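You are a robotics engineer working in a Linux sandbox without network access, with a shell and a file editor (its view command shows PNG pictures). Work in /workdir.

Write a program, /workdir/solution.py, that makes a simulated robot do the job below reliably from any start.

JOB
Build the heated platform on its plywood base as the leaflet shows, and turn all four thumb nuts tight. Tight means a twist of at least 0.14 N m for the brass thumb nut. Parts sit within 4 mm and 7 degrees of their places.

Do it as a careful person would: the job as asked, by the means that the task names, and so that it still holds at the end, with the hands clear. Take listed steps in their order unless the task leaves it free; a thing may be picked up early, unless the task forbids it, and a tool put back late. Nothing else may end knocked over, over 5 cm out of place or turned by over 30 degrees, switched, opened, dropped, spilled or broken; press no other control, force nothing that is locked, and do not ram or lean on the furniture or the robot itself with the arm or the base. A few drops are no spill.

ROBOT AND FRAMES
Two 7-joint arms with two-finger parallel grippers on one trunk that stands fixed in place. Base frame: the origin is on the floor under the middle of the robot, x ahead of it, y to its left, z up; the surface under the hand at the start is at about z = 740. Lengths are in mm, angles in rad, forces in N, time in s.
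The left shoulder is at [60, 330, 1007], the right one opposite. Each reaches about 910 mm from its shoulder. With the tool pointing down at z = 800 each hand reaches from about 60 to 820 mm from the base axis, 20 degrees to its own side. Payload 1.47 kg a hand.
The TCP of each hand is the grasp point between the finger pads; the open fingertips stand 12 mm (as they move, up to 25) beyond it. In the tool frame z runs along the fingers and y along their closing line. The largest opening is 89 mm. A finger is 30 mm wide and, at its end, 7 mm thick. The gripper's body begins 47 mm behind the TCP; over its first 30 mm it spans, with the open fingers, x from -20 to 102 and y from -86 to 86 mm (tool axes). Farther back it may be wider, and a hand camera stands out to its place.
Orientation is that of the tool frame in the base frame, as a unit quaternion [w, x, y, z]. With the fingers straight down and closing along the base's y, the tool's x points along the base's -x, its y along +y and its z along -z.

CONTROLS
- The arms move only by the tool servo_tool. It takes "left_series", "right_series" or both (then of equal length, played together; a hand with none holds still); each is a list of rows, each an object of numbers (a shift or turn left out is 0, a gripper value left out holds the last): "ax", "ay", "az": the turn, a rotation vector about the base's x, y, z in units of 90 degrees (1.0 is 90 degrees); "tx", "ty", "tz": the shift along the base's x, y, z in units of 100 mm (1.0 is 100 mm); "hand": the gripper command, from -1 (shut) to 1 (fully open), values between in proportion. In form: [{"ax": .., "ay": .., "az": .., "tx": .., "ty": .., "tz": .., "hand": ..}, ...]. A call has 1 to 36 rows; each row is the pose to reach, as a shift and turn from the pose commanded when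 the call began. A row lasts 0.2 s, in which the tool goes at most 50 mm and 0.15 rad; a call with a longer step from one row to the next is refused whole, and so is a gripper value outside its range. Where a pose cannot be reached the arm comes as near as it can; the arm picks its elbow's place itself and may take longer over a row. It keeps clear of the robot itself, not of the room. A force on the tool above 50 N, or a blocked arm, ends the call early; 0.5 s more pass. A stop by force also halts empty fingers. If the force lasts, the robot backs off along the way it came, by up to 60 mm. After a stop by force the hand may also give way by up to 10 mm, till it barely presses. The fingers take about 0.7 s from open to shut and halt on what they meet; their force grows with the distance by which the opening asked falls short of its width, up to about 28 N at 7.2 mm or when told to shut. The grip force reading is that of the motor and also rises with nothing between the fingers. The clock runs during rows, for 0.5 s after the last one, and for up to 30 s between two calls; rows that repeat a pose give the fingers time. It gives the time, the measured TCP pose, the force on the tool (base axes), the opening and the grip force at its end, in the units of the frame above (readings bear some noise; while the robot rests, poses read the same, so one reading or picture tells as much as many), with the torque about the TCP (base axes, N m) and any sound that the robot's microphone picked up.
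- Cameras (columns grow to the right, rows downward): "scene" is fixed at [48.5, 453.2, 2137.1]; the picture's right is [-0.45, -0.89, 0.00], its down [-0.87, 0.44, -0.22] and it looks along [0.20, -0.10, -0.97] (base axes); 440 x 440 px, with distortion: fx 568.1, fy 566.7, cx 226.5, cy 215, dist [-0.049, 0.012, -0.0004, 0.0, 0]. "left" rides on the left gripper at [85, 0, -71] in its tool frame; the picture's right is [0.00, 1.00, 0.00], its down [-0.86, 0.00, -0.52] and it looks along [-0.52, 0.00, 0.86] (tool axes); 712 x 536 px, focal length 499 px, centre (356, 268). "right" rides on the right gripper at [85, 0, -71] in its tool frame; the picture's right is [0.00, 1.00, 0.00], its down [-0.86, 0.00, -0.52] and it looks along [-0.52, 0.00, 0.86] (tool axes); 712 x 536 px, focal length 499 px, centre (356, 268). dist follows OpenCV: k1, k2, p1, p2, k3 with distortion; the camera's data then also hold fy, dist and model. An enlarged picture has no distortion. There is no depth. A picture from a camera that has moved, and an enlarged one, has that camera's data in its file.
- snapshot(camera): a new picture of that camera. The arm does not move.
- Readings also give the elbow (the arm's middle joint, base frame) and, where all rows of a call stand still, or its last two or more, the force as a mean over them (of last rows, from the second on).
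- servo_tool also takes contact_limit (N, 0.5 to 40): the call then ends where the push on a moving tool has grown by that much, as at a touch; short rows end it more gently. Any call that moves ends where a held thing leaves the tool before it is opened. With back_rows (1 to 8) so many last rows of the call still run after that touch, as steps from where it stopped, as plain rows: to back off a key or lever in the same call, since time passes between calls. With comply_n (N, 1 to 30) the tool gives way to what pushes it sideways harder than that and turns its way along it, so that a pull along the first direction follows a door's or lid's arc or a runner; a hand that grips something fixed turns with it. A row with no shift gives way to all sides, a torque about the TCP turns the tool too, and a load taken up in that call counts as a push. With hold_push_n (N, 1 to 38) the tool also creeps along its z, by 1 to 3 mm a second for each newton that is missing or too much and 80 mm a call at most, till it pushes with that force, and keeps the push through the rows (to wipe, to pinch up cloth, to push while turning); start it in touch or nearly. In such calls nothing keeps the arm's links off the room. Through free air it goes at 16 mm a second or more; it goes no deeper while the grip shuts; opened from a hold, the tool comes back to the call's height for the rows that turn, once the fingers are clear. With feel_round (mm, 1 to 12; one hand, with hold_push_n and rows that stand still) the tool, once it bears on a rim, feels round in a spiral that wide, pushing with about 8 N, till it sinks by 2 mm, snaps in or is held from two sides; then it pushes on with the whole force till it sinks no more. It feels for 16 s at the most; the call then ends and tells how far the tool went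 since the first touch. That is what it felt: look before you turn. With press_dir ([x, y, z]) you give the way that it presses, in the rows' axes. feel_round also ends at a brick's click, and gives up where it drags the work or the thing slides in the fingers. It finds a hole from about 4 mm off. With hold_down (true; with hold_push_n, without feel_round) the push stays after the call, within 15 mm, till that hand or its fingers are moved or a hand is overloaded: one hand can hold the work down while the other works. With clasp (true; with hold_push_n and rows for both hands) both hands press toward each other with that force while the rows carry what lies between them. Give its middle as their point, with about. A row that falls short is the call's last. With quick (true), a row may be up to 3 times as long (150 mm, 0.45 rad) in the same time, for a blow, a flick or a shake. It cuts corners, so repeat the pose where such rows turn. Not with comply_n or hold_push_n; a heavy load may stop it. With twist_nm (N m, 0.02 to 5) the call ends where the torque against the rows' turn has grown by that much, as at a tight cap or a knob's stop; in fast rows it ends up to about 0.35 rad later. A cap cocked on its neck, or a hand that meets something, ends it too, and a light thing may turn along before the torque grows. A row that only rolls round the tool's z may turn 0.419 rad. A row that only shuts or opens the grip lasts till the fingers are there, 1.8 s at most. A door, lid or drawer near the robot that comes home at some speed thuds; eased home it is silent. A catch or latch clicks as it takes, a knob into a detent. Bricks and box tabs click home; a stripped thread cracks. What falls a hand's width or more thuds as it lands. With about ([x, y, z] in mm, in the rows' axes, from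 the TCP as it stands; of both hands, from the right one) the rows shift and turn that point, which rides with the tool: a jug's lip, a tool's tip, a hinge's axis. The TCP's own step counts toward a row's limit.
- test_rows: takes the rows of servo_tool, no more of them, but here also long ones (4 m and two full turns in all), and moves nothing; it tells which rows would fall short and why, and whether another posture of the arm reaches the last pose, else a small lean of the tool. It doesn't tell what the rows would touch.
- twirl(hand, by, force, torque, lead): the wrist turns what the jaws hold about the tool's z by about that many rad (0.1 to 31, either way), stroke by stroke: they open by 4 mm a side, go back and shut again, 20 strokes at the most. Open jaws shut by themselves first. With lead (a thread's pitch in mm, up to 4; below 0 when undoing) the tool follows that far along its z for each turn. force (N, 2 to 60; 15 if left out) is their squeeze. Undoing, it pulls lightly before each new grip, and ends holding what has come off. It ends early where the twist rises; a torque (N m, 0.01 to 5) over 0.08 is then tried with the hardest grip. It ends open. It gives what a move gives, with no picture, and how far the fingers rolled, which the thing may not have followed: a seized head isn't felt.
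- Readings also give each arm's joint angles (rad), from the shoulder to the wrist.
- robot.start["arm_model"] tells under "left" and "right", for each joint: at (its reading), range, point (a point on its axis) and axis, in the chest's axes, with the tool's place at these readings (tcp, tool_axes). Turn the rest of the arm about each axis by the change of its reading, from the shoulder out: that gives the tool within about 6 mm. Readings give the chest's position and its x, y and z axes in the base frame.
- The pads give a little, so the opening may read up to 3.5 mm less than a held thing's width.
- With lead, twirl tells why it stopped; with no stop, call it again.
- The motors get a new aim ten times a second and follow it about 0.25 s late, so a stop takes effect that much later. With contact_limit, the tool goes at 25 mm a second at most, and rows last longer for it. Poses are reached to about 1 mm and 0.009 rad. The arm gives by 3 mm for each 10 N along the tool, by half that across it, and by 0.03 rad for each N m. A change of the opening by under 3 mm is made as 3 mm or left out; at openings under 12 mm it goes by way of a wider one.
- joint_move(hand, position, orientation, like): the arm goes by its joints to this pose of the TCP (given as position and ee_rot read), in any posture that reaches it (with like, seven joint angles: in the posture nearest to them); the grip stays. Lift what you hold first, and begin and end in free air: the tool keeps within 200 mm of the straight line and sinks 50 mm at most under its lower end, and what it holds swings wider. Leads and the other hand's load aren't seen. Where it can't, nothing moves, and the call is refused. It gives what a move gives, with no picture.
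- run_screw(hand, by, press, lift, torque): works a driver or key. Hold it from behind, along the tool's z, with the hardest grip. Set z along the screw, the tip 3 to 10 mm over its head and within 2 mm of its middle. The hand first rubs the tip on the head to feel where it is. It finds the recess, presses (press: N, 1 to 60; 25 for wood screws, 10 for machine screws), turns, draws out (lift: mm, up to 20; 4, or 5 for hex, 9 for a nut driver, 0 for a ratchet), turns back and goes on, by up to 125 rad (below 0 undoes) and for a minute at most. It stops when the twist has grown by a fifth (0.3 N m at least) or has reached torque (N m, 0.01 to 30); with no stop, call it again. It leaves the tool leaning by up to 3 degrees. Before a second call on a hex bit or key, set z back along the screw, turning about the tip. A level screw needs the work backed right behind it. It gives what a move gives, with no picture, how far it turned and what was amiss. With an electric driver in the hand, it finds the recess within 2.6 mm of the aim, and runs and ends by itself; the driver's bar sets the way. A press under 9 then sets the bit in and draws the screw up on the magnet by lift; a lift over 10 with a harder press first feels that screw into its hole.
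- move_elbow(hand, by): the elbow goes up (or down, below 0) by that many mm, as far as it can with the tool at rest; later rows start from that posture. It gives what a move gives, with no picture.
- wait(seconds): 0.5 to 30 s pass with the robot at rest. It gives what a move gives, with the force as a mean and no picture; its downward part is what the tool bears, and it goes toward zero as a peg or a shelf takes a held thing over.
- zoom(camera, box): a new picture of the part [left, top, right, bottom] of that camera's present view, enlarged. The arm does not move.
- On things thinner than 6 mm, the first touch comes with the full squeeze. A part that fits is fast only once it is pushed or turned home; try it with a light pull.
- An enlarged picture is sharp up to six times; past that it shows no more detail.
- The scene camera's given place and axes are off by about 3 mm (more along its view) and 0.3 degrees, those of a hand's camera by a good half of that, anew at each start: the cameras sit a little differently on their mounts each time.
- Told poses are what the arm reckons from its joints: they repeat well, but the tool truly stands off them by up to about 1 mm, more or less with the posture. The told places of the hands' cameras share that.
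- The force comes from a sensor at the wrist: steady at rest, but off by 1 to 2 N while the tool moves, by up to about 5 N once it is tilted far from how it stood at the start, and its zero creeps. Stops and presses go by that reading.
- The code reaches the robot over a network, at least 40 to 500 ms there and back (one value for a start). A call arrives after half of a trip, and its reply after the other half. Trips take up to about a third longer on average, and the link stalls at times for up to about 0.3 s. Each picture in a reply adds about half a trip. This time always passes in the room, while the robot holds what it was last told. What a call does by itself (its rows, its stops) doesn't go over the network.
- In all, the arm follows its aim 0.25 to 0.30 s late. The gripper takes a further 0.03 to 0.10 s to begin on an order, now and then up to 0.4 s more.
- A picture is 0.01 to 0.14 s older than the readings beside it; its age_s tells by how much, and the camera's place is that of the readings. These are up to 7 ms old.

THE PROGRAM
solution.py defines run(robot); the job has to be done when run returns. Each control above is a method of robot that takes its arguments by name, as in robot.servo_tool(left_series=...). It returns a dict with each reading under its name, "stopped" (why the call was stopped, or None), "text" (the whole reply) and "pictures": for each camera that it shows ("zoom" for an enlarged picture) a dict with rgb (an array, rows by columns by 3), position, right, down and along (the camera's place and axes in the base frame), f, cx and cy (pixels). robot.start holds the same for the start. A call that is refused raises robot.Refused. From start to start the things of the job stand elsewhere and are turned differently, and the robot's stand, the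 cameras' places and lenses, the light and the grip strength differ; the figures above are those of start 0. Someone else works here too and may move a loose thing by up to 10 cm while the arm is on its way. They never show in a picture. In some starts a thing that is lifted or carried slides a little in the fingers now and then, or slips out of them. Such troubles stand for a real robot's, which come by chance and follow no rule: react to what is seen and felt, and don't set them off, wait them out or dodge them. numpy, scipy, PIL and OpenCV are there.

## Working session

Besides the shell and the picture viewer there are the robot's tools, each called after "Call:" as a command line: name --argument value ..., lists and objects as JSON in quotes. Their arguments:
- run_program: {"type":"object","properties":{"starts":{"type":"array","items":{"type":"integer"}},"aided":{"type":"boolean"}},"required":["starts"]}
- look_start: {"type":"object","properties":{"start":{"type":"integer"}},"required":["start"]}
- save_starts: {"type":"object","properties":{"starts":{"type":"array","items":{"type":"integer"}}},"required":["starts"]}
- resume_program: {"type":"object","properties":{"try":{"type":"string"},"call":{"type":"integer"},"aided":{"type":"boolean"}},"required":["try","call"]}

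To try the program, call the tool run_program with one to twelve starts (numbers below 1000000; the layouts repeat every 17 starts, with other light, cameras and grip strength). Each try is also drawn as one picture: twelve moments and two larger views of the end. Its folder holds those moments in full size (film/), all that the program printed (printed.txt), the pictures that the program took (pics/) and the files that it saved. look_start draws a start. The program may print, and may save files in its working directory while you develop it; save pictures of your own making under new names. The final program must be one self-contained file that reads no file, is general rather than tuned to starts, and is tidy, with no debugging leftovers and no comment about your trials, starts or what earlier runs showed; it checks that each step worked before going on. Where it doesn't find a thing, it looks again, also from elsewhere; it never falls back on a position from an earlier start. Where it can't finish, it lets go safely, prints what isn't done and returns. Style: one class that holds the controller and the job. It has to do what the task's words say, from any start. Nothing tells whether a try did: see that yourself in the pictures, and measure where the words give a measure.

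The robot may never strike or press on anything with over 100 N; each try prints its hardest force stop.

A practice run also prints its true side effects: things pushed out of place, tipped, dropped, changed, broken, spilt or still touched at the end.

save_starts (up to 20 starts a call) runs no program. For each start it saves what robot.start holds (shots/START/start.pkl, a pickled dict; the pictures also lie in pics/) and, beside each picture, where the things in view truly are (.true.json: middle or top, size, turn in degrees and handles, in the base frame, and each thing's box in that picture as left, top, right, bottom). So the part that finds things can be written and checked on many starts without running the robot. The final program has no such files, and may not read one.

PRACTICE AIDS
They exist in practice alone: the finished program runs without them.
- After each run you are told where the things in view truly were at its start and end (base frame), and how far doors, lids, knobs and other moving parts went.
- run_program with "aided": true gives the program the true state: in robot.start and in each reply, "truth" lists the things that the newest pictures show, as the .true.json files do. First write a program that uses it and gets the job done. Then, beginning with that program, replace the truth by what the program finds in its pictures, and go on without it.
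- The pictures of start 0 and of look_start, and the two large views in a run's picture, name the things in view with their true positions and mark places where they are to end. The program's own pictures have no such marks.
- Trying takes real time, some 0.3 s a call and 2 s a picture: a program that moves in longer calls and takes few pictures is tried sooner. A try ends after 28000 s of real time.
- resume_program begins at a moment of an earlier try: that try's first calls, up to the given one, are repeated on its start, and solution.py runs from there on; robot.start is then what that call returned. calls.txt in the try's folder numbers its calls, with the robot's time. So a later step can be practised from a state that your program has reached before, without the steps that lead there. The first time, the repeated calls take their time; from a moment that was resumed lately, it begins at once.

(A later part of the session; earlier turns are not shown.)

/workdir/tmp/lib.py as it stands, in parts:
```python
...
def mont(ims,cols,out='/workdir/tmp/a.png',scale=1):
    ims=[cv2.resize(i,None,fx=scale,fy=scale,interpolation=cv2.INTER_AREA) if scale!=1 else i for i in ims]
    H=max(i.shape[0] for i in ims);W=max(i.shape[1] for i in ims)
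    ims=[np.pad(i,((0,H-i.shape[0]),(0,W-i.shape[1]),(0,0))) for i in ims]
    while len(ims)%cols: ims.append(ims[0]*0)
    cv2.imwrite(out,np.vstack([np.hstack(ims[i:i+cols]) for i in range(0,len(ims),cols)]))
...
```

```bash
cd /workdir && cat src/i_hands.py src/z_job.py
```

```text
    # ------------------------------------------------------------------------------------------------------ handling

    def pick(self, thing, grasp):
        """Takes a part. Gives False, with the hand still empty, if a close look calls for another grasp."""
        arm, before = grasp.arm, thing.pose
        self.travel(arm, grasp.pose @ grasp.tool @ pose(-STANDOFF * Z), grasp.openings[0])
        self.inspect(arm, thing)
        shift, turn = gap(before, thing.pose)
        if shift > 4 or turn > 0.2:
            return False
        tool, empty = thing.pose @ inv(before) @ grasp.pose @ grasp.tool, self.reading(arm, "force")[2]
        self.reach_in(arm, tool)
        miss = (inv(self.tool(arm)) @ tool)[:3, 3]
        self.grip(arm, 0)
        if not max(2, grasp.width - 4.5) < self.opening(arm) < grasp.width + 1.5:
            self.grip(arm, grasp.openings[0])
            self.back_off(arm)
            raise RuntimeError("the fingers did not close on it")
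        slide = self.way_out(thing, tool, grasp.width)
        arm.held = thing
        arm.hold = arm.first_hold = pose(miss * [1, 0, 1]) @ inv(grasp.tool)
        if slide is not None:
            self.move(arm, shifted(arm.aim, slide + 0.3 * Z), step=5, contact_limit=10)
        arm.origin = arm.aim
        if self.move(arm, shifted(arm.aim, 8 * Z), step=5, contact_limit=15) or self.reading(arm, "force")[2] < empty - 3:
            self.move(arm, arm.origin, step=2.4, contact_limit=10)
            self.release(arm, grasp.openings[0])
            raise RuntimeError("it is caught on something")
        return True

    def reach_in(self, arm, tool):
        if self.move(arm, tool @ pose(-0.8 * STANDOFF * Z), tool, step=5, contact_limit=7):
            self.back_off(arm)
            raise RuntimeError("the fingers met something on the way in")

    def back_off(self, arm):
        self.move(arm, arm.aim @ pose(-STANDOFF * Z), step=14)

    def close_look(self, arm, kind, where):
        corners = kind.middle + (extent_of(kind.shape) - kind.middle) * (1 + 8 / kind.radius)
        return self.look(arm, apply(where, corners))

    def inspect(self, arm, thing):
        """Measures a part that is not held from close by, and how it lies. Forgets it if it isn't there."""
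        kind, others = thing.kind, self.solids_near(thing.pose[:3, 3], thing.kind.radius + 60, thing)
        view = self.close_look(arm, kind, thing.pose)
        where, share = max(fit([view], kind.shape, thing.pose, LYING, 2, others),
                           settle([view], kind, kind.shape, thing.pose, 4, others), key=lambda f: f[1])
        if share < 0.85 or quarter_turns(kind, where):
            patch = cover(view, [(kind.shape, where)])
            readings = readings_of(view, patch, kind, ways_to_rest(kind, False), self.level_at, others)
            found = [settle([view], kind, kind.shape, r.pose, r.reach, others) for r in readings]
            found = [(p, s - 0.04) for p, s in found if self.overlap(apply(p, kind.points[::2]), thing) < 2.5]
            where, share = max([(where, share), *found], key=lambda f: f[1])
        if share < 0.75:
            leaning, support = settle_leaning([view], kind, where, others)
            if support > share + 0.05 and self.overlap(apply(leaning, kind.points[::2]), thing) < 2:
                where, share = leaning, support
        if share < (0.47 if right_colour(view, kind, where, others) else 0.7):
            self.ghosts += [(kind, thing.pose)] * int(thing.score < 0.8)
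            self.forget(thing, thing.pose[:3, 3])
            raise RuntimeError("it is not where it was")
        thing.pose = where

    def measure_hold(self, arm, views):
        """Finds how the held part sits in the fingers; it may have slid or turned between them.

        A wall shows only its edge, so its depth and tilt are left as they are.
        """
        def shown(where):
            return share_shown(views[-1], kind.shape, where, ()) ** 0.3
        kind, tool = arm.held.kind, views[0].tool
        free = 0.03 if kind is WALL else 1
        guesses = turns_within(tool @ arm.hold, 0.4 * free, max(1 / kind.radius, 0.025), apply(inv(arm.hold), 16 * Z), tool[:3, 1])
        shifts = lattice(spaced(-12, 12, 0.75), [0], spaced(-12 * free, 12 * free, 0.75)) @ tool[:3, :3].T
        found = search(views[-1], kind.shape, guesses, shifts, 0.75, ())
        guesses = [tool @ arm.hold] + [where for _, where in sorted(found, key=lambda f: -f[0] * shown(f[1]))[:3]]
        fits = [fit(views, kind.shape, guess, (3, 0.3, 3 * free, 0.006, 0.1 * free, 0.006), axes=tool) for guess in guesses]
        where, share = max((fits[0][0], fits[0][1] + 0.04), *fits[1:], key=lambda f: f[1] * shown(f[0]))
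        if share < 0.4:
            raise RuntimeError("it does not sit in the fingers as it should")
        first = tool @ arm.first_hold
        near, near_share = fit(views, kind.shape, where, (0.5, 0.3, 0.5, 0.006, 0.02, 0.006), axes=tool, mean=first)
        if gap(near, first)[0] < 1.4 and gap(near, first)[1] < 0.04 and near_share > 0.75 * share:
            arm.hold = inv(tool) @ near
        else:
            arm.hold = arm.first_hold = inv(tool) @ where

    def measure(self, arm, with_base):
        """Measures the held part and, in the same pictures, the base. Gives the part's pose."""
        kind = arm.held.kind
        views = [self.look(arm)] if with_base or kind.radius > 45 else []
        if kind.radius <= 45:
            views.append(self.close_look(arm, kind, self.tool(arm) @ arm.hold))
        self.check_load(arm)
        self.measure_hold(arm, views)
        where = views[0].tool @ arm.hold
        if with_base:
            self.measure_base(views[:1], [(kind.shape, where, 0.7)])
        return where

    def line_up(self, arm, goal, entry, on_base):
        """Brings the held part just above a goal, given on the base or the table. Gives the tool's pose at the goal."""
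        for _ in range(3):
            where = self.measure(arm, on_base)
            tool = aligned(arm.held.kind, where, self.base @ goal if on_base else goal) @ inv(arm.hold)
            hover = shifted(tool, Z * (entry + 5))
            shift, turn = gap(arm.aim, hover)
            if turn > 0.5:
                raise RuntimeError("it has turned too far in the fingers")
            if self.move(arm, shifted(hover, Z * max(0, (arm.aim - hover)[2, 3])), hover, step=5, contact_limit=8):
                raise RuntimeError("it met something on the way down")
            self.trim_aim(arm)
            if shift < 20 and turn < 0.08:
                break
        return tool

    def lower(self, arm, tool, force):
        """Goes gently down to just past a pose, or to a touch. Gives how far above that pose the tool stands."""
        self.move(arm, shifted(tool, -1.5 * Z), step=2.4, contact_limit=force)
        return (self.tool(arm) - tool)[2, 3]

    def release(self, arm, opening):
        thing, arm.held = arm.held, None
        thing.pose = self.tool(arm) @ arm.hold
        self.grip(arm, opening)
        self.back_off(arm)

    def set_down(self, grasp):
        arm = grasp.arm
        self.lower(arm, self.line_up(arm, grasp.goal, 0, False), 3)
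        thing = arm.held
        self.release(arm, grasp.openings[1])
        self.inspect(arm, thing)

    def fits(self, kind, where, seat):
        """Whether all of a part lies close to where it belongs."""
        goal = aligned(kind, where, self.base @ seat)
        miss = apply(where, kind.points) - apply(goal, kind.points)
        return max(norm(miss[:, :2], 1).max(), np.abs(miss[:, 2]).max()) < 3.3 and gap(where, goal)[1] < 0.11

    def review(self, arm, thing, seat):
        """Measures a part that should be in or near a seat."""
        kind, goal = thing.kind, aligned(thing.kind, thing.pose, self.base @ seat)
        others = self.solids_near(goal[:3, 3], kind.radius + 60, thing)
        where, share = fit([self.close_look(arm, kind, goal)], kind.shape, goal, SEATED, 3, others)
        if share > 0.65:
            thing.pose = where
        else:
            self.inspect(arm, thing)

    def sound(self, arm, seat):
        """Feels how far down a held wall reaches, by a touch on the board beside its slots."""
        hold = arm.hold
        tool = self.line_up(arm, shifted(seat, (0, 7.5 * np.sign(seat[1, 3]), WALL.entry)), 12, True)
        sunk = self.lower(arm, tool, 3)
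        arm.hold = arm.first_hold = inv(tool) @ shifted(tool @ hold, -sunk * Z)
        self.move(arm, shifted(arm.aim, 6 * Z), step=5)

    def insert(self, arm, seat):
        """Lowers the held part into its seat. Where it stops short, lifts it, measures anew and aims a little aside."""
        kind = arm.held.kind
        for aside in (0, 0, X, -X, Y, -Y):
            if kind is WALL:
                self.sound(arm, seat)
            tool = self.line_up(arm, shifted(seat, 0.8 * aside), kind.entry, True)
            if self.lower(arm, tool, 4) < min(3.3, kind.entry / 2) and self.fits(kind, self.measure(arm, True), seat):
                return
            self.move(arm, shifted(arm.aim, Z * (kind.entry + 7 - (arm.aim - tool)[2, 3])), step=5, contact_limit=12)
            self.trim_aim(arm)
        raise RuntimeError("it does not go in")

    def twirl(self, arm, nut, by):
        """Centres the open fingers on a nut and turns it by an angle or to a stop. Gives whether the twist rose."""
        self.move(arm, pose(nut.pose[:3, 3] + NUT_DEPTH * Z, upright(arm.aim)), step=5, width=32, contact_limit=7)
        reply = self.call("twirl", hand=arm.side, by=float(by), torque=TWIST, lead=float(np.sign(by) * PITCH))
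        self.take_aim(arm)
        before, nut.wound = nut.wound, nut.wound + reply["fingers rolled"]
        sunk = np.diff(np.clip(np.array([before, nut.wound]) * PITCH / (2 * PI), 0, THREAD))
        nut.pose = shifted(nut.pose, -sunk * Z)
        return "rose to the torque" in (reply["stopped"] or "")

    def tighten(self, nut):
        """Turns a nut that stands on its stud down till it is tight. One that jams on the way is undone again."""
        arm = min(self.arms, key=lambda a: gap(a.aim, nut.pose)[0])
        self.travel(arm, pose(nut.pose[:3, 3] + (NUT_DEPTH + STANDOFF) * Z, upright(arm.aim)), 32)
        self.measure_base([self.look(arm)])
        self.review(arm, nut, inv(self.base) @ nut.pose)
        if norm((nut.pose - self.base @ nut.seat)[:2, 3]) > 5:
            nut.seat = None
            raise RuntimeError("it has come off its stud")
        self.reach_in(arm, pose(nut.pose[:3, 3] + NUT_DEPTH * Z, upright(arm.aim)))
        tight = any(self.twirl(arm, nut, 13.5) for _ in range(5))
        jammed = tight and nut.wound * PITCH / (2 * PI) < THREAD - 2
        if jammed:
            self.twirl(arm, nut, -nut.wound - 2)
            nut.wound = 0
        self.grip(arm, 32)
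        self.back_off(arm)
        if jammed or not tight:
            raise RuntimeError("it jammed on the thread" if jammed else "it did not get tight")

    def let_go(self, arm):
        """Puts whatever the hand still holds back where it came from, by touch."""
        thing = arm.held
        self.move(arm, self.raised(arm, arm.aim), step=5, contact_limit=25)
        self.travel(arm, shifted(arm.origin, 30 * Z))
        self.lower(arm, shifted(arm.origin, -4 * Z), 3)
        self.release(arm, min(self.opening(arm) + 8, FULL_OPENING))
        self.forget(thing, thing.pose[:3, 3])

    # ------------------------------------------------------------------------------------------------------ the steps

    def choose(self, kind, seat):
        """A loose part and a grasp for it, and whether that leads straight to the seat. One on the base comes first."""
        things = sorted(self.loose(kind), key=lambda t: (t.failures, gap(t.pose, self.base @ seat)[0]))
        astray = [thing for thing in things if self.level_at(thing.pose[None, :3, 3])[0] > MAT_TOP + 5]
        for group in (astray, things):
            for goal, thing in itertools.product((seat, None), group):
                grasp = (goal is None or quarter_turns(kind, thing.pose) == 0) and self.plan(thing, goal)
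                if grasp:
                    return thing, grasp, goal is not None
        self.forget(things[0], things[0].pose[:3, 3])
        raise RuntimeError("no grasp is in reach")

    def fetch(self, kind, seat):
        """Takes one part into the seat, or one move nearer to it."""
        thing, grasp, direct = self.choose(kind, seat)
        arm = grasp.arm
        try:
            if not self.pick(thing, grasp):
                return
            self.travel(arm, self.raised(arm, grasp.goal @ grasp.tool))
            if not direct:
                return self.set_down(grasp)
            self.insert(arm, seat)
            self.release(arm, grasp.openings[1])
            self.review(arm, thing, seat)
            if not self.fits(kind, thing.pose, seat):
                raise RuntimeError("it did not stay in its seat")
        except self.troubles:
            thing.failures += 1
            arm.failed.append(grasp.joints)
            raise

    def advance(self, kind, seat):
        """One attempt at a seat. A nut goes as far as the start of its thread."""
        def arrivals():
            return [thing for thing in self.loose(kind) if self.fits(kind, thing.pose, goal)]
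        goal = shifted(seat, THREAD * (kind is NUT) * Z)
        if self.last_seen is not None or not self.loose(kind):
            self.hunt(kind, goal)
        if not arrivals():
            self.fetch(kind, goal)
        for thing in arrivals()[:1]:
            thing.seat = seat

    def install(self, kind, seat):
        """Works at one seat till it is filled. Gives whether that came about."""
        for _ in range(16):
            try:
                for arm in self.arms:
                    if arm.held:
                        self.let_go(arm)
                part = next((thing for thing in self.things if thing.seat is seat), None)
                if part is None:
                    self.advance(kind, seat)
                    continue
                if kind is NUT:
                    self.tighten(part)
                return True
            except self.troubles as trouble:
                print(f"{kind.name}: {trouble}")
        return False

    def withdraw(self):
        """Sets down anything that is still held, and takes both hands out of the way."""
        for arm in self.arms:
            try:
                if arm.held:
                    self.let_go(arm)
                if self.leaflet is not None:
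                    self.park(arm)
            except self.troubles as trouble:
                print(f"withdrawing: {trouble}")

    def build(self):
        steps = [(kind, pose(seat)) for kind, seats in STEPS for seat in seats]
        try:
            self.survey()
            while steps and self.install(*steps[0]):
                steps.pop(0)
        except self.troubles as trouble:
            print(f"survey: {trouble}")
        self.withdraw()
        print("Not fitted: " + ", ".join(kind.name for kind, _ in steps) if steps else "The platform is built.")


def run(robot):
    PlatformBuilder(robot).build()
```

```bash
cd /workdir && cat tmp/devbase.py tmp/efull.py tmp/equick.py tmp/ed.py tmp/lib.py; ls runs
```

```text
import pickle, time, os, traceback, base64, zlib
np.set_printoptions(precision=2, suppress=True, linewidth=200)
FINGER = {0: [186.6, 710.2, 1004.6, 390.3, 30.7, 1064.0], 1: [329.7, 488.7, 1029.3, 385.2, 70.7, 1053.4], 2: [406.4, 495.5, 1086.9, 390.9, 27.1, 1049.6], 3: [405.0, 482.4, 1043.5, 496.7, 22.1, 1043.9], 4: [186.5, 710.3, 1097.0, 461.7, 30.3, 1014.0], 5: [359.0, 531.2, 1096.0, 454.9, 85.6, 1003.8], 6: [419.4, 484.6, 1035.3, 455.5, 81.3, 1027.5], 7: [186.6, 710.1, 988.1, 387.5, 52.1, 1077.4], 8: [401.1, 500.7, 1095.9, 456.9, 76.6, 1028.3], 9: [353.6, 473.7, 1096.1, 390.8, 25.1, 1096.4], 10: [397.5, 532.3, 1086.8, 387.9, 54.6, 1092.1], 11: [358.4, 532.1, 1096.0, 390.3, 35.2, 1091.9], 12: [412.4, 472.6, 1095.8, 462.2, 14.5, 1004.6], 13: [359.5, 400.0, 1084.2, 460.6, 41.1, 1026.6], 14: [397.6, 502.3, 1054.5, 461.9, 27.5, 1082.7], 15: [347.5, 539.4, 1022.2, 459.5, 56.5, 1033.5], 16: [378.9, 508.9, 1070.5, 458.3, 64.3, 1015.5]}
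KINDS = dict(S=SPACER, W=WALL, B=BLOCK, M=MOTOR, H=HEATER, C=BAR, N=NUT, G=GEARED, I=IDLER)
def kidx(k): return [i for i, x in enumerate(BIG_FIRST) if x is k][0]
def fp(p): return f"{p[:3, 3]} r{np.degrees(Rotation.from_matrix(p[:3, :3]).as_rotvec())}"
def dp(a, b): return f"d{(b - a)[:3, 3]} r{np.degrees(turn_between(a, b))}"
_fit = fit
FITS = []
def fit(views, shape, *a, **k):
    r = _fit(views, shape, *a, **k); FITS.append((shape, r[1])); return r
class Dev(PlatformBuilder):
    tries = 4
    def __init__(s, robot, state=None):
        s.n = 0; s.t0 = time.time(); s.f = open('log.txt', 'w'); s.views = []; s.truth = None; s.depth = 0
        super().__init__(robot)
        s.layout = min(FINGER, key=lambda k: norm(np.array(FINGER[k]) - np.r_[robot.start['left_position'], robot.start['right_position']]))
        if state: s.load(state)
    def log(s, *a, out=False):
        t = f"[{s.n} {s.readings['time_s']:.0f}s] " + ' '.join(map(str, a)); s.f.write(t + '\n'); s.f.flush()
        if out: print(t)
    def call(s, control, **k):
        t = s.readings['time_s']
        try: r = super().call(control, **k)
        except s.robot.Refused as e:
            s.log('   REFUSED', control, e, out=True); raise
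        s.n += 1
        if r.get('truth'): s.truth = r['truth']
        if control in ('snapshot', 'zoom'): return r
        side = k.get('hand') or ('left' if 'left_series' in k else 'right')
        rows = k.get(side + '_series')
        o = {a: b for a, b in k.items() if not a.endswith('series') and a != 'hand'}
        d = f"{len(rows)}r {np.array([rows[-1].get(a, 0) * 100 for a in ('tx', 'ty', 'tz')])} h{rows[-1].get('hand', 9):.2f}" if rows else control
        s.log('    ', side[0], d, o or '', f"{r['time_s'] - t:.1f}s ->", np.array(r[side + '_position']), 'F', np.array(r[side + '_force']), 'T', np.array(r[side + '_wrist_torque']), 'o', r[side + '_opening'], r[side + '_finger_force'], (r['stopped'] or '')[:60])
        extra = [l for l in r['text'].split('\n') if l and not l.startswith(('left_', 'right_', 'chest', 'time_s', 'truth'))]
        if any('reach' in l or 'short' in l for l in extra): s.log('       SHORT', r[side + '_joint angles'], ' | '.join(extra)[:400], out=True)
        elif control != 'servo_tool' or 'hold_push_n' in k or any('sound' in l or 'hear' in l for l in extra): s.log('       TEXT', ' | '.join(extra)[:600])
        return r
    def look(s, arm, points=None):
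        v = super().look(arm, points); v.n = s.n; s.views.append(v); s.views = s.views[-4:]
        os.makedirs('v', exist_ok=True)
        cv2.imwrite(f'v/{s.n}.png', v.rgb[..., ::-1])
        pickle.dump(dict(camera=v.camera, f=v.f, centre=v.centre, tool=v.tool, opening=s.opening(arm), side=arm.side, state=s.state()), open(f'v/{s.n}.pkl', 'wb'))
        return v
    def draw(s, since, items):
        for v in s.views:
            if v.n > since:
                im = v.rgb[..., ::-1].copy()
                for sh, T in items:
                    for p in edges_in(v, sh, T, [(a, b, 0) for a, b in items if a is not sh])[1]: cv2.circle(im, (int(p[0] * 8), int(p[1] * 8)), 7, (0, 255, 0), -1, cv2.LINE_AA, 3)
                cv2.imwrite(f'v/{v.n}.jpg', im)
    def state(s):
        ti = lambda t: None if t is None else next((i for i, x in enumerate(s.things) if x is t), None)
        return dict(n=s.n, layout=getattr(s, 'layout', 0), mat=s.mat, base=s.base, leaflet=s.leaflet, last_seen=s.last_seen, things=[{**vars(t), 'kind': kidx(t.kind)} for t in s.things],
                    stands=[([i for i, k in enumerate(BIG_FIRST) if k.stand is sh][0], T) for sh, T in s.stands], ghosts=[(kidx(k), T) for k, T in s.ghosts],
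                    arms=[{**{k: v for k, v in vars(a).items() if k not in ('chain', 'held')}, 'chain': vars(a.chain), 'held': ti(a.held)} for a in s.arms])
    def load(s, d):
        s.n, s.layout, s.mat, s.base, s.leaflet, s.last_seen = (d[k] for k in ('n', 'layout', 'mat', 'base', 'leaflet', 'last_seen'))
        s.things = [Record(**{**t, 'kind': BIG_FIRST[t['kind']]}) for t in d['things']]
        s.stands = [(BIG_FIRST[i].stand, T) for i, T in d['stands']]; s.ghosts = [(BIG_FIRST[i], T) for i, T in d['ghosts']]
        for a, e in zip(s.arms, d['arms']):
            vars(a).update({**e, 'chain': Record(**e['chain']), 'held': None if e['held'] is None else s.things[e['held']]})
    def save(s):
        os.makedirs('st', exist_ok=True); pickle.dump(s.state(), open(f'st/{s.n}.pkl', 'wb')); s.log('STATE saved')
    def true_of(s, kind, where):
        if not s.truth: return ''
        ts = s.truth['things'] if isinstance(s.truth, dict) else s.truth
        c = apply(where, kind.middle); ts = [t for t in ts if 'centre' in t]
        t = min(ts, key=lambda t: norm(np.array(t['centre']) - c), default=None)
        return f"truth {t['name']} {np.array(t['centre']) - c} yaw {t.get('yaw')} tilt {t.get('tilt')}" if t and norm(np.array(t['centre']) - c) < 15 else 'no truth'
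    def inspect(s, arm, thing):
        n, b = s.n, thing.pose; FITS.clear()
        try: super().inspect(arm, thing)
        finally:
            s.draw(n, [(thing.kind.shape, thing.pose)]); s.log('  inspect', thing.kind.name, fp(thing.pose), dp(b, thing.pose), np.array([f[1] for f in FITS]), s.true_of(thing.kind, thing.pose))
    def measure(s, arm, with_base):
        n, h, b, kind = s.n, arm.hold, s.base, arm.held.kind; FITS.clear()
        try: return super().measure(arm, with_base)
        finally:
            w = s.views[-1].tool @ arm.hold
            s.draw(n, [(kind.shape, w)] + [(BASE, s.base)] * with_base); s.log('  measure hold', dp(h, arm.hold), 'base', dp(b, s.base), np.array([f[1] for f in FITS]), 'in base', fp(inv(s.base) @ w), s.true_of(kind, w))
    def choose(s, kind, seat):
        t = time.process_time(); thing, g, direct = r = super().choose(kind, seat)
        s.log(' choose', kind.name, thing.pose[:3, 3], 'direct' if direct else 'RELAY', g.arm.side, f'cost {g.cost:.1f} w {g.width} open {g.openings} tool', fp(g.tool), 'tilts', [round(np.degrees(np.arccos(min(1, -(p @ g.tool)[2, 2])))) for p in (g.pose, g.goal)], f'{time.process_time() - t:.1f}cpu')
        return r
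    def fits(s, kind, where, seat):
        r = super().fits(kind, where, seat)
        if gap(where, s.base @ seat)[0] < 30: s.log('  fits', r, dp(aligned(kind, where, s.base @ seat), where))
        return r
    def lower(s, arm, tool, force):
        r = super().lower(arm, tool, force); s.log('  lower left', round(r, 2), dp(tool, s.tool(arm))); return r
    def advance(s, kind, seat):
        s.left -= 1
        if s.left < 0: raise KeyboardInterrupt
        try: return super().advance(kind, seat)
        except s.troubles as e: s.log('TROUBLE', kind.name, e, '' if isinstance(e, RuntimeError) else traceback.format_exc(), out=True); raise
    def install(s, kind, seat):
        s.left = s.tries; t = s.readings['time_s']
        try: r = super().install(kind, seat)
        except KeyboardInterrupt: r = False
        s.log('INSTALL', kind.name, seat[:3, 3], r, f"{s.readings['time_s'] - t:.0f}s real {time.time() - s.t0:.0f}", out=not r); s.save(); return r
    def survey(s):
        super().survey(); s.log('survey missing', [k.name for k in BIG_FIRST if s.missing(k)], 'base', fp(s.base), f'real {time.time() - s.t0:.0f}', out=True); s.save()
    def some(s, text):
        "text like S0 S1 W0 H0:-22"
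        for w in text.split():
            kind = KINDS[w[0]]; seat = np.array([x for k, x in STEPS if k is kind][0][int(w[1])], float)
            if ':' in w: seat[2] += float(w.split(':')[1])
            s.install(kind, pose(seat))
    def review(s, arm, thing, seat):
        n = s.n; FITS.clear(); super().review(arm, thing, seat)
        s.draw(n, [(thing.kind.shape, thing.pose)]); s.log('  review', np.array([f[1] for f in FITS]), 'in base', (inv(s.base) @ thing.pose)[:3, 3], s.true_of(thing.kind, thing.pose))
    def tighten(s, nut):
        if s.skip(nut): return
        try: super().tighten(nut)
        except RuntimeError as e: s.log('TROUBLE tighten', e, out=True); raise
    def skip(s, nut): return False
    def hunt(s, kind, seat):
        m = [k.name for k in BIG_FIRST if s.missing(k)]; t = s.readings['time_s']; old = list(s.things)
        try: super().hunt(kind, seat)
        finally:
            if m: s.log('HUNT', m, '->', [k.name for k in BIG_FIRST if s.missing(k)], [(x.kind.name, fp(x.pose), round(x.score, 2)) for x in s.things if all(x is not o for o in old)], f"{s.readings['time_s'] - t:.0f}s", out=True)

def run(robot):
    b = Dev(robot); b.tries = 6
    b.build()

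def run(robot):
    b = Dev(robot); b.tries = 7
    b.skip = lambda nut: sum(t.kind is NUT and t.seat is not None for t in b.things) != 2
    b.build()
def sub(f,a,b,c=1):
    f='/workdir/src/'+f if '/' not in f else f
    s=open(f).read(); assert s.count(a)>=1,(f,a); assert c==0 or s.count(a)==1,(f,a,s.count(a)); open(f,'w').write(s.replace(a,b))
def between(f,a,b,new):
    f='/workdir/src/'+f if '/' not in f else f
    s=open(f).read(); i=s.index(a); j=s.index(b,i) if b else len(s); open(f,'w').write(s[:i]+new+s[j:])
import sys,pickle,glob,os
_src=''.join(open(f).read() for f in sorted(glob.glob('/workdir/src/[a-y]_*.py')))
open('/workdir/tmp/_all.py','w').write(_src)
sys.path.insert(0,'/workdir/tmp')
from _all import *
np.set_printoptions(precision=3,suppress=True,linewidth=170)
def pic(f):
    d=pickle.load(open(f,'rb'))
    return list(d['pictures'].values())[0] if 'pictures' in d else d
def rect(v,T,xr,yr,ppm=4,grid=10):
    "rectify on plane z=0 of frame T; columns along x, rows along -y"
    xs=np.arange(xr[0],xr[1],1/ppm); ys=np.arange(yr[1],yr[0],-1/ppm)
    P=np.stack([*np.meshgrid(xs,ys),np.zeros((len(ys),len(xs)))],-1)
    im=cv2.remap(v.rgb,project(v,apply(T,P)).astype(np.float32),None,cv2.INTER_CUBIC)[...,::-1].copy()
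    ov=im.copy()
    for x in np.arange(np.ceil(xr[0]/grid)*grid,xr[1],grid):
        u=int(round((x-xr[0])*ppm)); cv2.line(ov,(u,0),(u,9999),(0,255,0),1); cv2.putText(im,f'{x:g}',(u+1,10),0,0.35,(0,0,255),1);cv2.putText(ov,f'{x:g}',(u+1,10),0,0.35,(0,0,255),1)
    for y in np.arange(np.ceil(yr[0]/grid)*grid,yr[1],grid):
        u=int(round((yr[1]-y)*ppm)); cv2.line(ov,(0,u),(9999,u),(0,255,0),1); cv2.putText(im,f'{y:g}',(0,u-1),0,0.35,(0,0,255),1);cv2.putText(ov,f'{y:g}',(0,u-1),0,0.35,(0,0,255),1)
    return cv2.addWeighted(im,0.7,ov,0.3,0)
def draw(v,items,im=None,col=(0,255,0)):
    im=v.rgb[...,::-1].copy() if im is None else im
    for sh,T in items:
        _,px,_=edges_in(v,sh,T)
        for p in px: cv2.circle(im,(int(p[0]*8),int(p[1]*8)),8,col,-1,cv2.LINE_AA,3)
    return im
def mont(ims,cols,out='/workdir/tmp/a.png',scale=1):
    ims=[cv2.resize(i,None,fx=scale,fy=scale,interpolation=cv2.INTER_AREA) if scale!=1 else i for i in ims]
    H=max(i.shape[0] for i in ims);W=max(i.shape[1] for i in ims)
    ims=[np.pad(i,((0,H-i.shape[0]),(0,W-i.shape[1]),(0,0))) for i in ims]
    while len(ims)%cols: ims.append(ims[0]*0)
    cv2.imwrite(out,np.vstack([np.hstack(ims[i:i+cols]) for i in range(0,len(ims),cols)]))
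def bundle(make,par,groups,poses,fixed=(),reach=(2,1.2,0.7,0.4,0.3),pspread=(2,2,2,.006,.006,.006),dspread=2.0):
    """fit dims par (dict) of shape make(par) with one pose per group of views"""
    par=dict(par); par0=dict(par); keys=[k for k in par if k not in fixed]; poses=[p.copy() for p in poses]; p0=[p.copy() for p in poses]
    alle=all_edges
    for rc in reach:
      for rep in range(2):
        sh=make(par); shs=[]
        for k in keys:
            e=1e-4; s=make({**par,k:par[k]+e})
            if len(s.points)!=len(sh.points): e=-e; s=make({**par,k:par[k]+e})
            shs.append((s,e))
        A=[];b=[];w=[];wd=[];n=len(keys)+6*len(groups)
        for gi,g in enumerate(groups):
            T=poses[gi]
            for v in g:
                eye=apply(inv(T),v.eye); P,tg=alle(sh,eye); m=~hides(sh,eye,P,-0.12); W=apply(T,P); m&=shows(v,W)
                if not m.any(): continue
                W=W[m]; px=project(v,W); al=unit(project(v,W+0.1*tg[m]@T[:3,:3].T)-px); nr=al[:,::-1]*[-1,1]
                sc=scale_at(v,W.mean(0)); width=max(rc*sc,2.5); off,cl,_=nearest_steps(v,px,nr,width)
                mv=np.stack([project(v,W+0.01*d)-px for d in np.eye(3)],-1)/0.01; sl=np.einsum('ni,nij->nj',nr,mv)
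                J=np.zeros((len(W),n))
                for j,(s,e) in enumerate(shs):
                    Q=alle(s,eye)[0]
                    if len(Q)==len(P): J[:,j]=np.sum(sl*(apply(T,Q[m])-W),1)/e
                J[:,len(keys)+6*gi:len(keys)+6*gi+6]=np.c_[sl,np.cross(W-T[:3,3],sl)]
                A.append(J/sc);b.append(off/sc);w.append(cl/((0.6/sc)**2+0.05**2));wd.append(np.full(len(W),width/2.5/sc))
        A=np.vstack(A);b,w,wd=map(np.concatenate,(b,w,wd))
        pr=np.r_[np.full(len(keys),1/dspread**2),np.tile(1/np.square(pspread),len(groups))]
        pull=np.r_[[par0[k]-par[k] for k in keys],np.concatenate([np.r_[a[:3,3]-T[:3,3],turn_between(T,a)] for a,T in zip(p0,poses)])]*pr
        x=np.zeros(n)
        for _ in range(4):
            r=w/(1+((b-A@x)/wd)**2)**2; H=A.T@(r[:,None]*A)+np.diag(pr); x=np.linalg.solve(H,A.T@(r*b)+pull)
        for j,k in enumerate(keys): par[k]+=x[j]
        for gi,T in enumerate(poses):
            c=x[len(keys)+6*gi:][:6]; poses[gi]=pose(T[:3,3]+c[:3],pose(turn=c[3:])[:3,:3]@T[:3,:3])
    sd=np.sqrt(np.diag(np.linalg.inv(H)))
    print(' '.join(f'{k}={par[k]:.2f}({sd[j]:.2f})' for j,k in enumerate(keys)), '| med res %.3f'%np.median(np.abs((b-A@x)[w>0])))
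    return par,poses


def tview(p):
    v=view_of(p); v.tool=pose(p['tool'][:3,3],v.camera[:3,:3]@CAMERA[:3,:3].T); o=round(p['opening']*2)/2
    v.screens=[(fingers(o),v.tool,.4),(knuckles(o),v.tool,0)]; return seen_from(v,v.tool@CAMERA)
import time,json
offs=[(0,0),(100,-50),(0,-100),(100,100),(50,0),(150,0),(100,-100),(100,100),(100,-100),(100,50),(100,50),(200,50),(0,0),(200,-50),(150,50),(50,-50),(100,50)]
def survey(s):
    d=glob.glob(f'/workdir/runs/00[89]_start{s}')[0]; out=[]
    for ks in ((0,),(1,2,3)):
        own=[tview(pic(f'{d}/sv{k}.pkl')) for k in ks]; C=true_camera(own); out+=[seen_from(v,v.tool@C) for v in own]
    return out
def fresh(s,cls=PlatformBuilder):
    st=pickle.load(open(f'/workdir/shots/{s}/start.pkl','rb')); return cls(Record(start=st,Refused=KeyError))
def dump(b,f):
    K=BIG_FIRST.index if 0 else (lambda k:[i for i,x in enumerate(BIG_FIRST) if x is k][0])
    pickle.dump(dict(mat=b.mat,base=b.base,leaflet=b.leaflet,things=[(K(t.kind),t.pose,t.score) for t in b.things],stands=[([i for i,k in enumerate(BIG_FIRST) if k.stand is sh][0],T) for sh,T in b.stands]),open(f,'wb'))
def world(s):
    b=fresh(s); d=pickle.load(open(f'/workdir/tmp/world{s}.pkl','rb')); b.mat,b.base,b.leaflet=d['mat'],d['base'],d['leaflet']
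    b.things=[Record(kind=BIG_FIRST[i],pose=T,score=sc,seat=None,failures=0) for i,T,sc in d['things']]; b.stands=[(BIG_FIRST[i].stand,T) for i,T in d['stands']]
    return b
def rv(run,n):
    d=pickle.load(open(f'/workdir/runs/{run}/v/{n}.pkl','rb')); rgb=cv2.imread(f'/workdir/runs/{run}/v/{n}.png')[...,::-1].copy(); o=round(d['opening']*2)/2
    v=Record(camera=d['camera'],eye=d['camera'][:3,3],f=d['f'],rgb=rgb,size=np.array(rgb.shape[1::-1]),centre=d['centre'],cache={},tool=d['tool'],side=d['side'],state=d['state'],opening=d['opening'])
    v.screens=[(fingers(o),v.tool,.4),(knuckles(o),v.tool,0)]; return v
def restore(d,s=None):
    b=fresh(d['layout'] if s is None else s)
    b.mat,b.base,b.leaflet,b.last_seen=(d[k] for k in ('mat','base','leaflet','last_seen'))
    b.things=[Record(**{**t,'kind':BIG_FIRST[t['kind']]}) for t in d['things']]
    b.stands=[(BIG_FIRST[i].stand,T) for i,T in d['stands']]
    for a,e in zip(b.arms,d['arms']): vars(a).update({**e,'chain':Record(**e['chain']),'held':None if e['held'] is None else b.things[e['held']]})
    return b
def truth(s,name):
    return [t for f in sorted(glob.glob(f'/workdir/shots/{s}/pics/*.true.json')) for t in json.load(open(f))['things'] if name in t['name']]
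def fp(p): return f"{p[:3, 3]} r{np.degrees(Rotation.from_matrix(p[:3, :3]).as_rotvec())}"
002_start1
003_start0
004_start0
005_start0
006_start0
006_start12
007_start12
008_start0
008_start1
008_start2
008_start3
008_start4
008_start5
009_start10
009_start11
009_start12
009_start13
009_start14
009_start15
009_start16
009_start6
009_start7
009_start8
009_start9
010_start0
010_start3
010_start4
010_start8
011_start12
011_start18
011_start22
011_start31
012_start31
013_start31
014_start28
014_start30
014_start33
014_start48
015_start35
015_start36
015_start41
015_start50
016_start35
016_start39
016_start40
016_start50
```

```bash
cd /workdir && cat > tmp/t40.py <<'E'
from lib import *
run='016_start50'
ims=[]
for n in (345,347,373,375,401,403):
    f=f'/workdir/runs/{run}/v/{n}.jpg'
    ims.append(cv2.imread(f))
mont(ims,3,scale=0.7)
E
cd tmp && OMP_NUM_THREADS=1 python3 t40.py; cd ..; W=260 ./lg 016_start50 325 380
```

```text
[325 654s] measure hold d[-0.05 -0.01 -0.12] r[-0.02 0.06 -0.01] base d[0.46 -0.28 0.31] r[-0.03 -0. 0.] [0.86 0.85 0.8 0.82 0.83 0.7] in base [-46.37 -46.44 44.17] r[-0.1 -0.06 -45.79] no truth
[325 654s] fits True d[-0.44 0.37 -1.63] r[-0.02 0.11 0.]
[328 658s] review [0.79] in base [-46.1 -46.22 46.47] no truth
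[328 658s] fits True d[-0.22 0.1 0.67] r[0.14 0.96 0.]
[328 658s] fits True d[-0.22 0.1 0.67] r[0.14 0.96 0.]
[328 658s] INSTALL thumb nut [-46. -46. 41.6] True 44s real 1716
[328 658s] choose thumb nut [373.02 -76.7 745.13] RELAY left cost 22.8 w 22 open [32.0, 28.0] tool [0. 12.42 -21.02] r[46.72 46.72 -80.93] tilts [60, 15] 4.1cpu
[329 667s] SHORT [-1.023, -1.222, 1.916, 1.611, 0.209, 1.375, 1.778] left hand out of reach, approached as far as the arm can: row 15 (row 15: the arm would meet the other arm; short by 38.0 mm and 0.14 rad) | left joints allow a turn about the tool's z of: [5
[331 672s] l joint_move {'position': [346.89821025281003, -115.85456720169454, 914.499295670035], 'like': [1.3174852019296537, 1.0147118399411694, 0.0, 1.2338712043952522, -0.7105594370389675, 1.706983042739418, 2.514802432846106], 'orientation': [-0.235871287
[331 672s] TEXT 
[333 674s] inspect thumb nut [372.98 -76.86 745.18] r[180. -0. 0.01] d[-0.04 -0.16 0.05] r[-0.01 0. -0.] [0.78 0.78 0.54 0.5 0.78 0.53] no truth
[338 682s] measure hold d[0.31 0. 0.3] r[0. -0.25 0.01] base d[0. 0. 0.] r[0. 0. 0.] [0.73 0.77 0.75 0.78 0.73] in base [350.92 -113.29 70.18] r[79.7 80.36 61.9] no truth
[340 686s] measure hold d[-0.03 -0. 0.03] r[-0. 0.04 -0.] base d[0. 0. 0.] r[0. 0. 0.] [0.78 0.78 0.8 0.8 0.8] in base [350.48 -113.1 7.76] r[79.78 80.35 61.91] no truth
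[342 689s] l 3r [-0.04 -0.07 -6.66] {cl3} 1.4s -> [407.3 20.5 779.5] F [0. -0.7 0.3] o 22.0 28.3 stopped in row 3 
[342 689s] lower left 0.17 d[0.28 -0.31 0.17] r[-0.17 0.01 -0.16]
[345 691s] inspect thumb nut [407.4 5.93 760.67] r[-22.17 115.17 111.3] d[0.14 2.98 -1.15] r[37.34 19.54 -173.63] [0.34 0.41 0.63 0.63 0.44 0.31 0.57 0.67 0.71 0.65] no truth
[345 691s] choose thumb nut [407.4 5.93 760.67] RELAY left cost 9.6 w 22 open [32.0, 28.0] tool [0. -18.28 11.11] r[-80.18 -80.18 -61.52] tilts [16, 45] 10.0cpu
[347 704s] inspect thumb nut [407.47 6.11 760.89] r[-23.36 115.37 111.96] d[0.07 0.18 0.22] r[0. -0. 1.1] [0.73 0.74 0.65 0.65 0.43 0.38 0.71 0.63 0.68 0.54] no truth
[352 712s] measure hold d[-0.32 -0.02 -0.15] r[0. 0.15 0.] base d[0. 0. 0.] r[0. 0. 0.] [0.55 0.53 0.52 0.53 0.54] in base [303.58 -54.91 71.37] r[-23.32 -23.63 88.4] no truth
[354 716s] measure hold d[0.01 -0. -0.01] r[0. -0.14 0.] base d[0. 0. 0.] r[0. 0. 0.] [0.58 0.23 0.3 0.46 0.55] in base [303.41 -55.14 5.08] r[-23.51 -23.74 88.41] no truth
[356 718s] l 3r [0.1 0.02 -6.47] {cl3} 1.4s -> [465.6 39.6 779.] F [1. 0.1 0.1] o 22.0 28.2 stopped in row 3 
[356 718s] lower left 0.79 d[-0.33 -0.08 0.79] r[0.01 -0.07 0.03]
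[359 721s] inspect thumb nut [465.42 46.46 754.81] r[-180. -0. -0.01] d[-0.12 -3.66 -5.68] r[-150.01 -0.24 -0.05] [0.16 0.37 0.62 0.78 0.52 0.25 0.78 0.77 0.76 0.76] no truth
[359 721s] choose thumb nut [465.42 46.46 754.81] RELAY left cost 22.1 w 22 open [32.0, 28.0] tool [0. 12.58 -21.12] r[46.72 46.72 -80.93] tilts [60, 15] 5.9cpu
[361 729s] inspect thumb nut [465.5 46.26 754.95] r[180. -0. 0.03] d[0.08 -0.2 0.13] r[-0.01 -0.02 -0.] [0.78 0.78 0.67 0.79 0.48 0.47] no truth
[366 738s] measure hold d[0.08 -0.05 0.03] r[-0. -0.44 -0.01] base d[0. 0. 0.] r[0. 0. 0.] [0.77 0.79 0.8 0.69 0.77] in base [349.36 4.62 69.53] r[79.63 80.3 61.89] no truth
[368 742s] measure hold d[-0.04 0.01 0.02] r[0. 0.05 0.01] base d[0. 0. 0.] r[0. 0. 0.] [0.86 0.86 0.83 0.86 0.84] in base [349.52 4.71 6.02] r[79.68 80.33 61.81] no truth
[370 745s] l 3r [-0.11 -0.06 -6.36] {cl3} 1.4s -> [525.2 20.5 779.4] F [0. -1. 0.8] o 21.6 28.2 stopped in row 3 
[370 745s] lower left 0.14 d[0.47 0.34 0.14] r[-0.25 -0.01 -0.11]
[373 747s] inspect thumb nut [523.33 6.63 760.83] r[-24.37 115.07 112.97] d[-1.78 3.07 -0.98] r[36.47 20.59 -171.74] [0.21 0.39 0.66 0.66 0.44 0.3 0.52 0.67 0.64 0.75] no truth
[373 747s] choose thumb nut [523.33 6.63 760.83] RELAY left cost 9.5 w 22 open [32.0, 28.0] tool [0. -17.95 11.02] r[-80.18 -80.18 -61.52] tilts [16, 45] 10.5cpu
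[375 760s] inspect thumb nut [523.4 6.5 760.96] r[-22.77 114.8 112.09] d[0.07 -0.13 0.13] r[0. -0. -1.48] [0.69 0.71 0.65 0.65 0.48 0.35 0.64 0.55 0.61 0.59] no truth
[380 768s] measure hold d[0.51 -0. 0.6] r[0. 0.05 0.] base d[0. 0. 0.] r[0. 0. 0.] [0.62 0.35 0.58 0.54 0.61] in base [272.68 18.01 70.8] r[-23.11 -23.54 88.23] no truth
```

View /workdir/tmp/a.png

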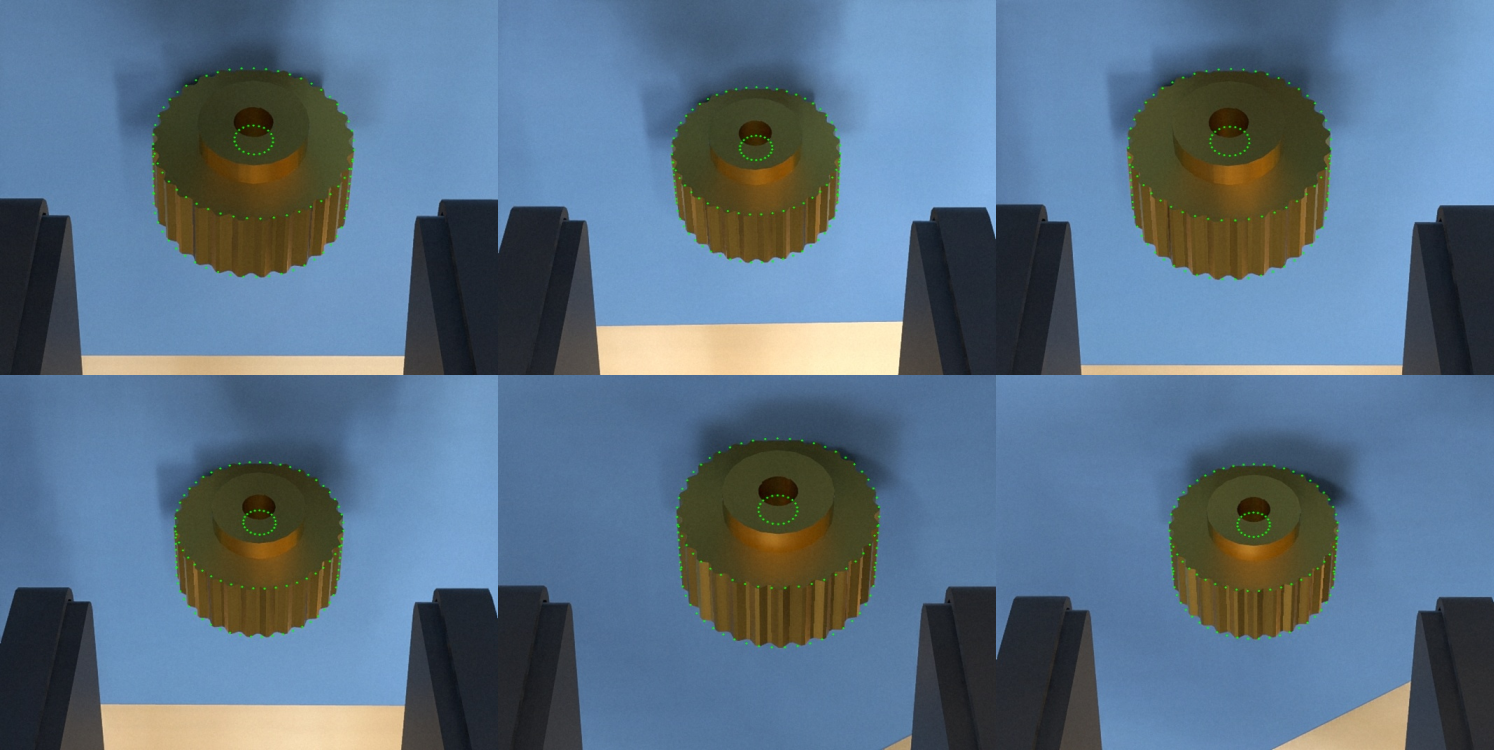

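```bash
cd /workdir && W=260 ./lg 016_start40 205 240 | head -40; grep -n -E "HUNT|TROUBLE" runs/015_start35/log.txt runs/016_start40/log.txt | cut -c1-260; ls runs/015_start35/v | sort -n | tr '\n' ' ' | cut -c1-1500
```

```text
[205 316s] measure hold d[0.08 0. -0.08] r[-0.02 -0.12 -0.02] base d[-0.06 -0.21 -0.14] r[-0.08 0.01 -0.03] [0.73 0.73 0.72 0.73 0.74 0.93] in base [102.14 38.11 10.04] r[0.23 0.05 0.11] tr[-0.25 0.24 0.11] yaw -90.0 tilt 0
[207 322s] l 5r [-0.01 0.08 -11.51] {cl4} 1.9s -> [560.5 101.3 795.5] F [-0.2 0.2 0.] o 25.2 28.0 stopped in row 5 
[207 322s] lower left 0.24 d[0.75 0.05 0.24] r[-0.02 -0.31 0.19]
[209 322s] measure hold d[-0.09 -0. 0.09] r[0.01 -0.15 0.03] base d[0.1 0.02 0.15] r[0.02 0.01 -0.01] [0.76 0.76 0.56 0.76 0.77 0.96] in base [101.53 38.76 0.05] r[0.14 0.02 0.1] tr[-0.02 0.65 0.] yaw -90.0 tilt 0
[209 322s] fits True d[0.76 0.07 0.05] r[0.02 -0.14 0.11]
[212 327s] review [0.79] in base [101.38 38.56 -0.31] tr[0.18 0.3 0.36] yaw -90.0 tilt 0
[212 327s] fits True d[0.56 0.22 -0.31] r[-0.74 -0.14 0.1]
[212 327s] fits True d[0.56 0.22 -0.31] r[-0.74 -0.14 0.1]
[212 327s] INSTALL motor [101.6 38. 0.] True 31s real 684
[212 327s] choose heater [539.02 499.71 759.56] direct left cost 2.1 w 12 open [22.0, 18.0] tool [-44. 0. 28.18] r[127.28 127.28 0.] tilts [0, 0] 0.4cpu
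[214 330s] inspect heater [538.54 500.19 759.84] r[-0.07 -0.04 -90.07] d[-0.48 0.47 0.29] r[-0.08 0.03 -0.03] [0.92 0.92] tr[0.46 -0.19 0.26] yaw -90.0 tilt 0
[218 337s] l 10r [-15.85 -297.27 50.25] 1.6s -> [530. 393.1 846.6] F [-0.6 0.2 0.] o 0.0 21.4 stopped in row 6 the held thing left the tool; 
[218 337s] TROUBLE heater it slipped out of the fingers 
[221 341s] HUNT ['heater'] -> [] [('heater', '[535.97 441.13 749.95] r[-0.06 0.05 89.45]', np.float64(0.69))] 4s
[221 341s] choose heater [535.97 441.13 749.95] direct left cost 4.6 w 12 open [22.0, 18.0] tool [-44. -16.31 31.] r[-110.4 110.4 29.58] tilts [30, 30] 0.5cpu
[223 349s] inspect heater [534.5 441.36 750.04] r[-0.02 0.08 89.58] d[-1.47 0.23 0.09] r[0.01 0.04 0.14] [0.46 0.49 0.36 0.32 0.21 0.25 0.74 0.69 0.7 0.65] tr[1.49 -1.36 7.06] yaw -90.0 tilt 8
[227 356s] TROUBLE heater the fingers did not close on it 
[227 356s] choose heater [534.5 441.36 750.04] direct left cost 5.4 w 24 open [34.0, 30.0] tool [-44. 0. 27.93] r[180. 0. 0.] tilts [0, 0] 0.7cpu
[229 360s] inspect heater [534.5 441.36 750.04] r[-0.02 0.08 89.58] d[0. 0. 0.] r[0. 0. 0.] [0.32 0.42 0.25 0.28 0.28 0.29 0.49 0.55 0.83 0.55] tr[0.49 2.64 8.06] yaw -90.0 tilt 9
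[229 360s] TROUBLE heater it is not where it was 
runs/015_start35/log.txt:124:[102 174s] TROUBLE wall it does not go in
runs/015_start35/log.txt:134:[129 208s] HUNT ['wall'] -> ['wall'] [] 29s
runs/015_start35/log.txt:144:[137 226s] TROUBLE wall it met something on the way down
runs/015_start35/log.txt:170:[234 368s] HUNT ['wall'] -> ['wall', 'bearing block'] [('wall', '[590.05 235.36 771.88] r[  0.97   0.68 -89.82]', np.float64(0.56))] 138s
runs/015_start35/log.txt:181:[242 387s] TROUBLE wall it slipped out of the fingers
runs/015_start35/log.txt:212:[362 580s] HUNT ['wall', 'bearing block'] -> [] [('bearing block', '[490.72 641.61 746.46] r[  0.31 127.14 127.2 ]', np.float64(0.86)), ('wall', '[583.43 238.64 772.3 ] r[ -8.86   4.13 -89.41]', np.float64(0.66)), ('wall', '[591.09
runs/016_start40/log.txt:276:[218 337s] TROUBLE heater it slipped out of the fingers 
runs/016_start40/log.txt:278:[221 341s] HUNT ['heater'] -> [] [('heater', '[535.97 441.13 749.95] r[-0.06  0.05 89.45]', np.float64(0.69))] 4s
runs/016_start40/log.txt:286:[227 356s] TROUBLE heater the fingers did not close on it 
runs/016_start40/log.txt:290:[229 360s] TROUBLE heater it is not where it was 
runs/016_start40/log.txt:324:[323 504s] HUNT ['heater'] -> [] [('heater', '[535.39 445.85 757.38] r[  -0.01   14.18 -179.09]', np.float64(0.75))] 144s
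runs/016_start40/log.txt:332:[329 518s] TROUBLE heater the fingers did not close on it 
runs/016_start40/log.txt:340:[335 526s] TROUBLE heater the fingers did not close on it 
runs/016_start40/log.txt:348:[341 535s] TROUBLE heater the fingers did not close on it 
runs/016_start40/log.txt:356:[347 544s] TROUBLE heater the fingers did not close on it 
3.pkl 3.png 6.pkl 6.png 8.pkl 8.png 10.pkl 10.png 12.jpg 12.pkl 12.png 17.jpg 17.pkl 17.png 18.jpg 18.pkl 18.png 21.jpg 21.pkl 21.png 22.jpg 22.pkl 22.png 25.jpg 25.pkl 25.png 27.jpg 27.pkl 27.png 32.jpg 32.pkl 32.png 33.jpg 33.pkl 33.png 36.jpg 36.pkl 36.png 37.jpg 37.pkl 37.png 40.jpg 40.pkl 40.png 42.jpg 42.pkl 42.png 47.jpg 47.pkl 47.png 48.jpg 48.pkl 48.png 51.jpg 51.pkl 51.png 52.jpg 52.pkl 52.png 55.jpg 55.pkl 55.png 57.jpg 57.pkl 57.png 62.jpg 62.pkl 62.png 63.jpg 63.pkl 63.png 66.jpg 66.pkl 66.png 67.jpg 67.pkl 67.png 70.jpg 70.pkl 70.png 72.jpg 72.pkl 72.png 77.jpg 77.pkl 77.png 79.jpg 79.pkl 79.png 83.jpg 83.pkl 83.png 87.jpg 87.pkl 87.png 91.jpg 91.pkl 91.png 95.jpg 95.pkl 95.png 99.jpg 99.pkl 99.png 107.pkl 107.png 108.pkl 108.png 109.pkl 109.png 110.pkl 110.png 111.pkl 111.png 113.pkl 113.png 114.pkl 114.png 115.pkl 115.png 116.pkl 116.png 118.pkl 118.png 119.pkl 119.png 120.pkl 120.png 121.pkl 121.png 122.pkl 122.png 125.pkl 125.png 126.pkl 126.png 128.pkl 128.png 129.pkl 129.png 131.jpg 131.pkl 131.png 136.jpg 136.pkl 136.png 142.pkl 142.png 143.pkl 143.png 144.pkl 144.png 145.pkl 145.png 146.pkl 146.png 148.pkl 148.png 149.pkl 149.png 150.pkl 150.png 151.pkl 151.png 152.pkl 152.png 154.pkl 154.png 155.pkl 155.png 156.pkl 156.png 158.pkl 158.png 159.pkl 159.png 160.pkl 160.png 161.pkl 161.png 163.pkl 163.png 164.pkl 164.png 165.pkl 165.png 167.pkl 167.png 168.pkl 168.png 171.pkl 171.png 172.pkl 172.png 174.pkl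 174.png 175.pkl 175.png 176.pkl 176.png 177.pkl 17
```

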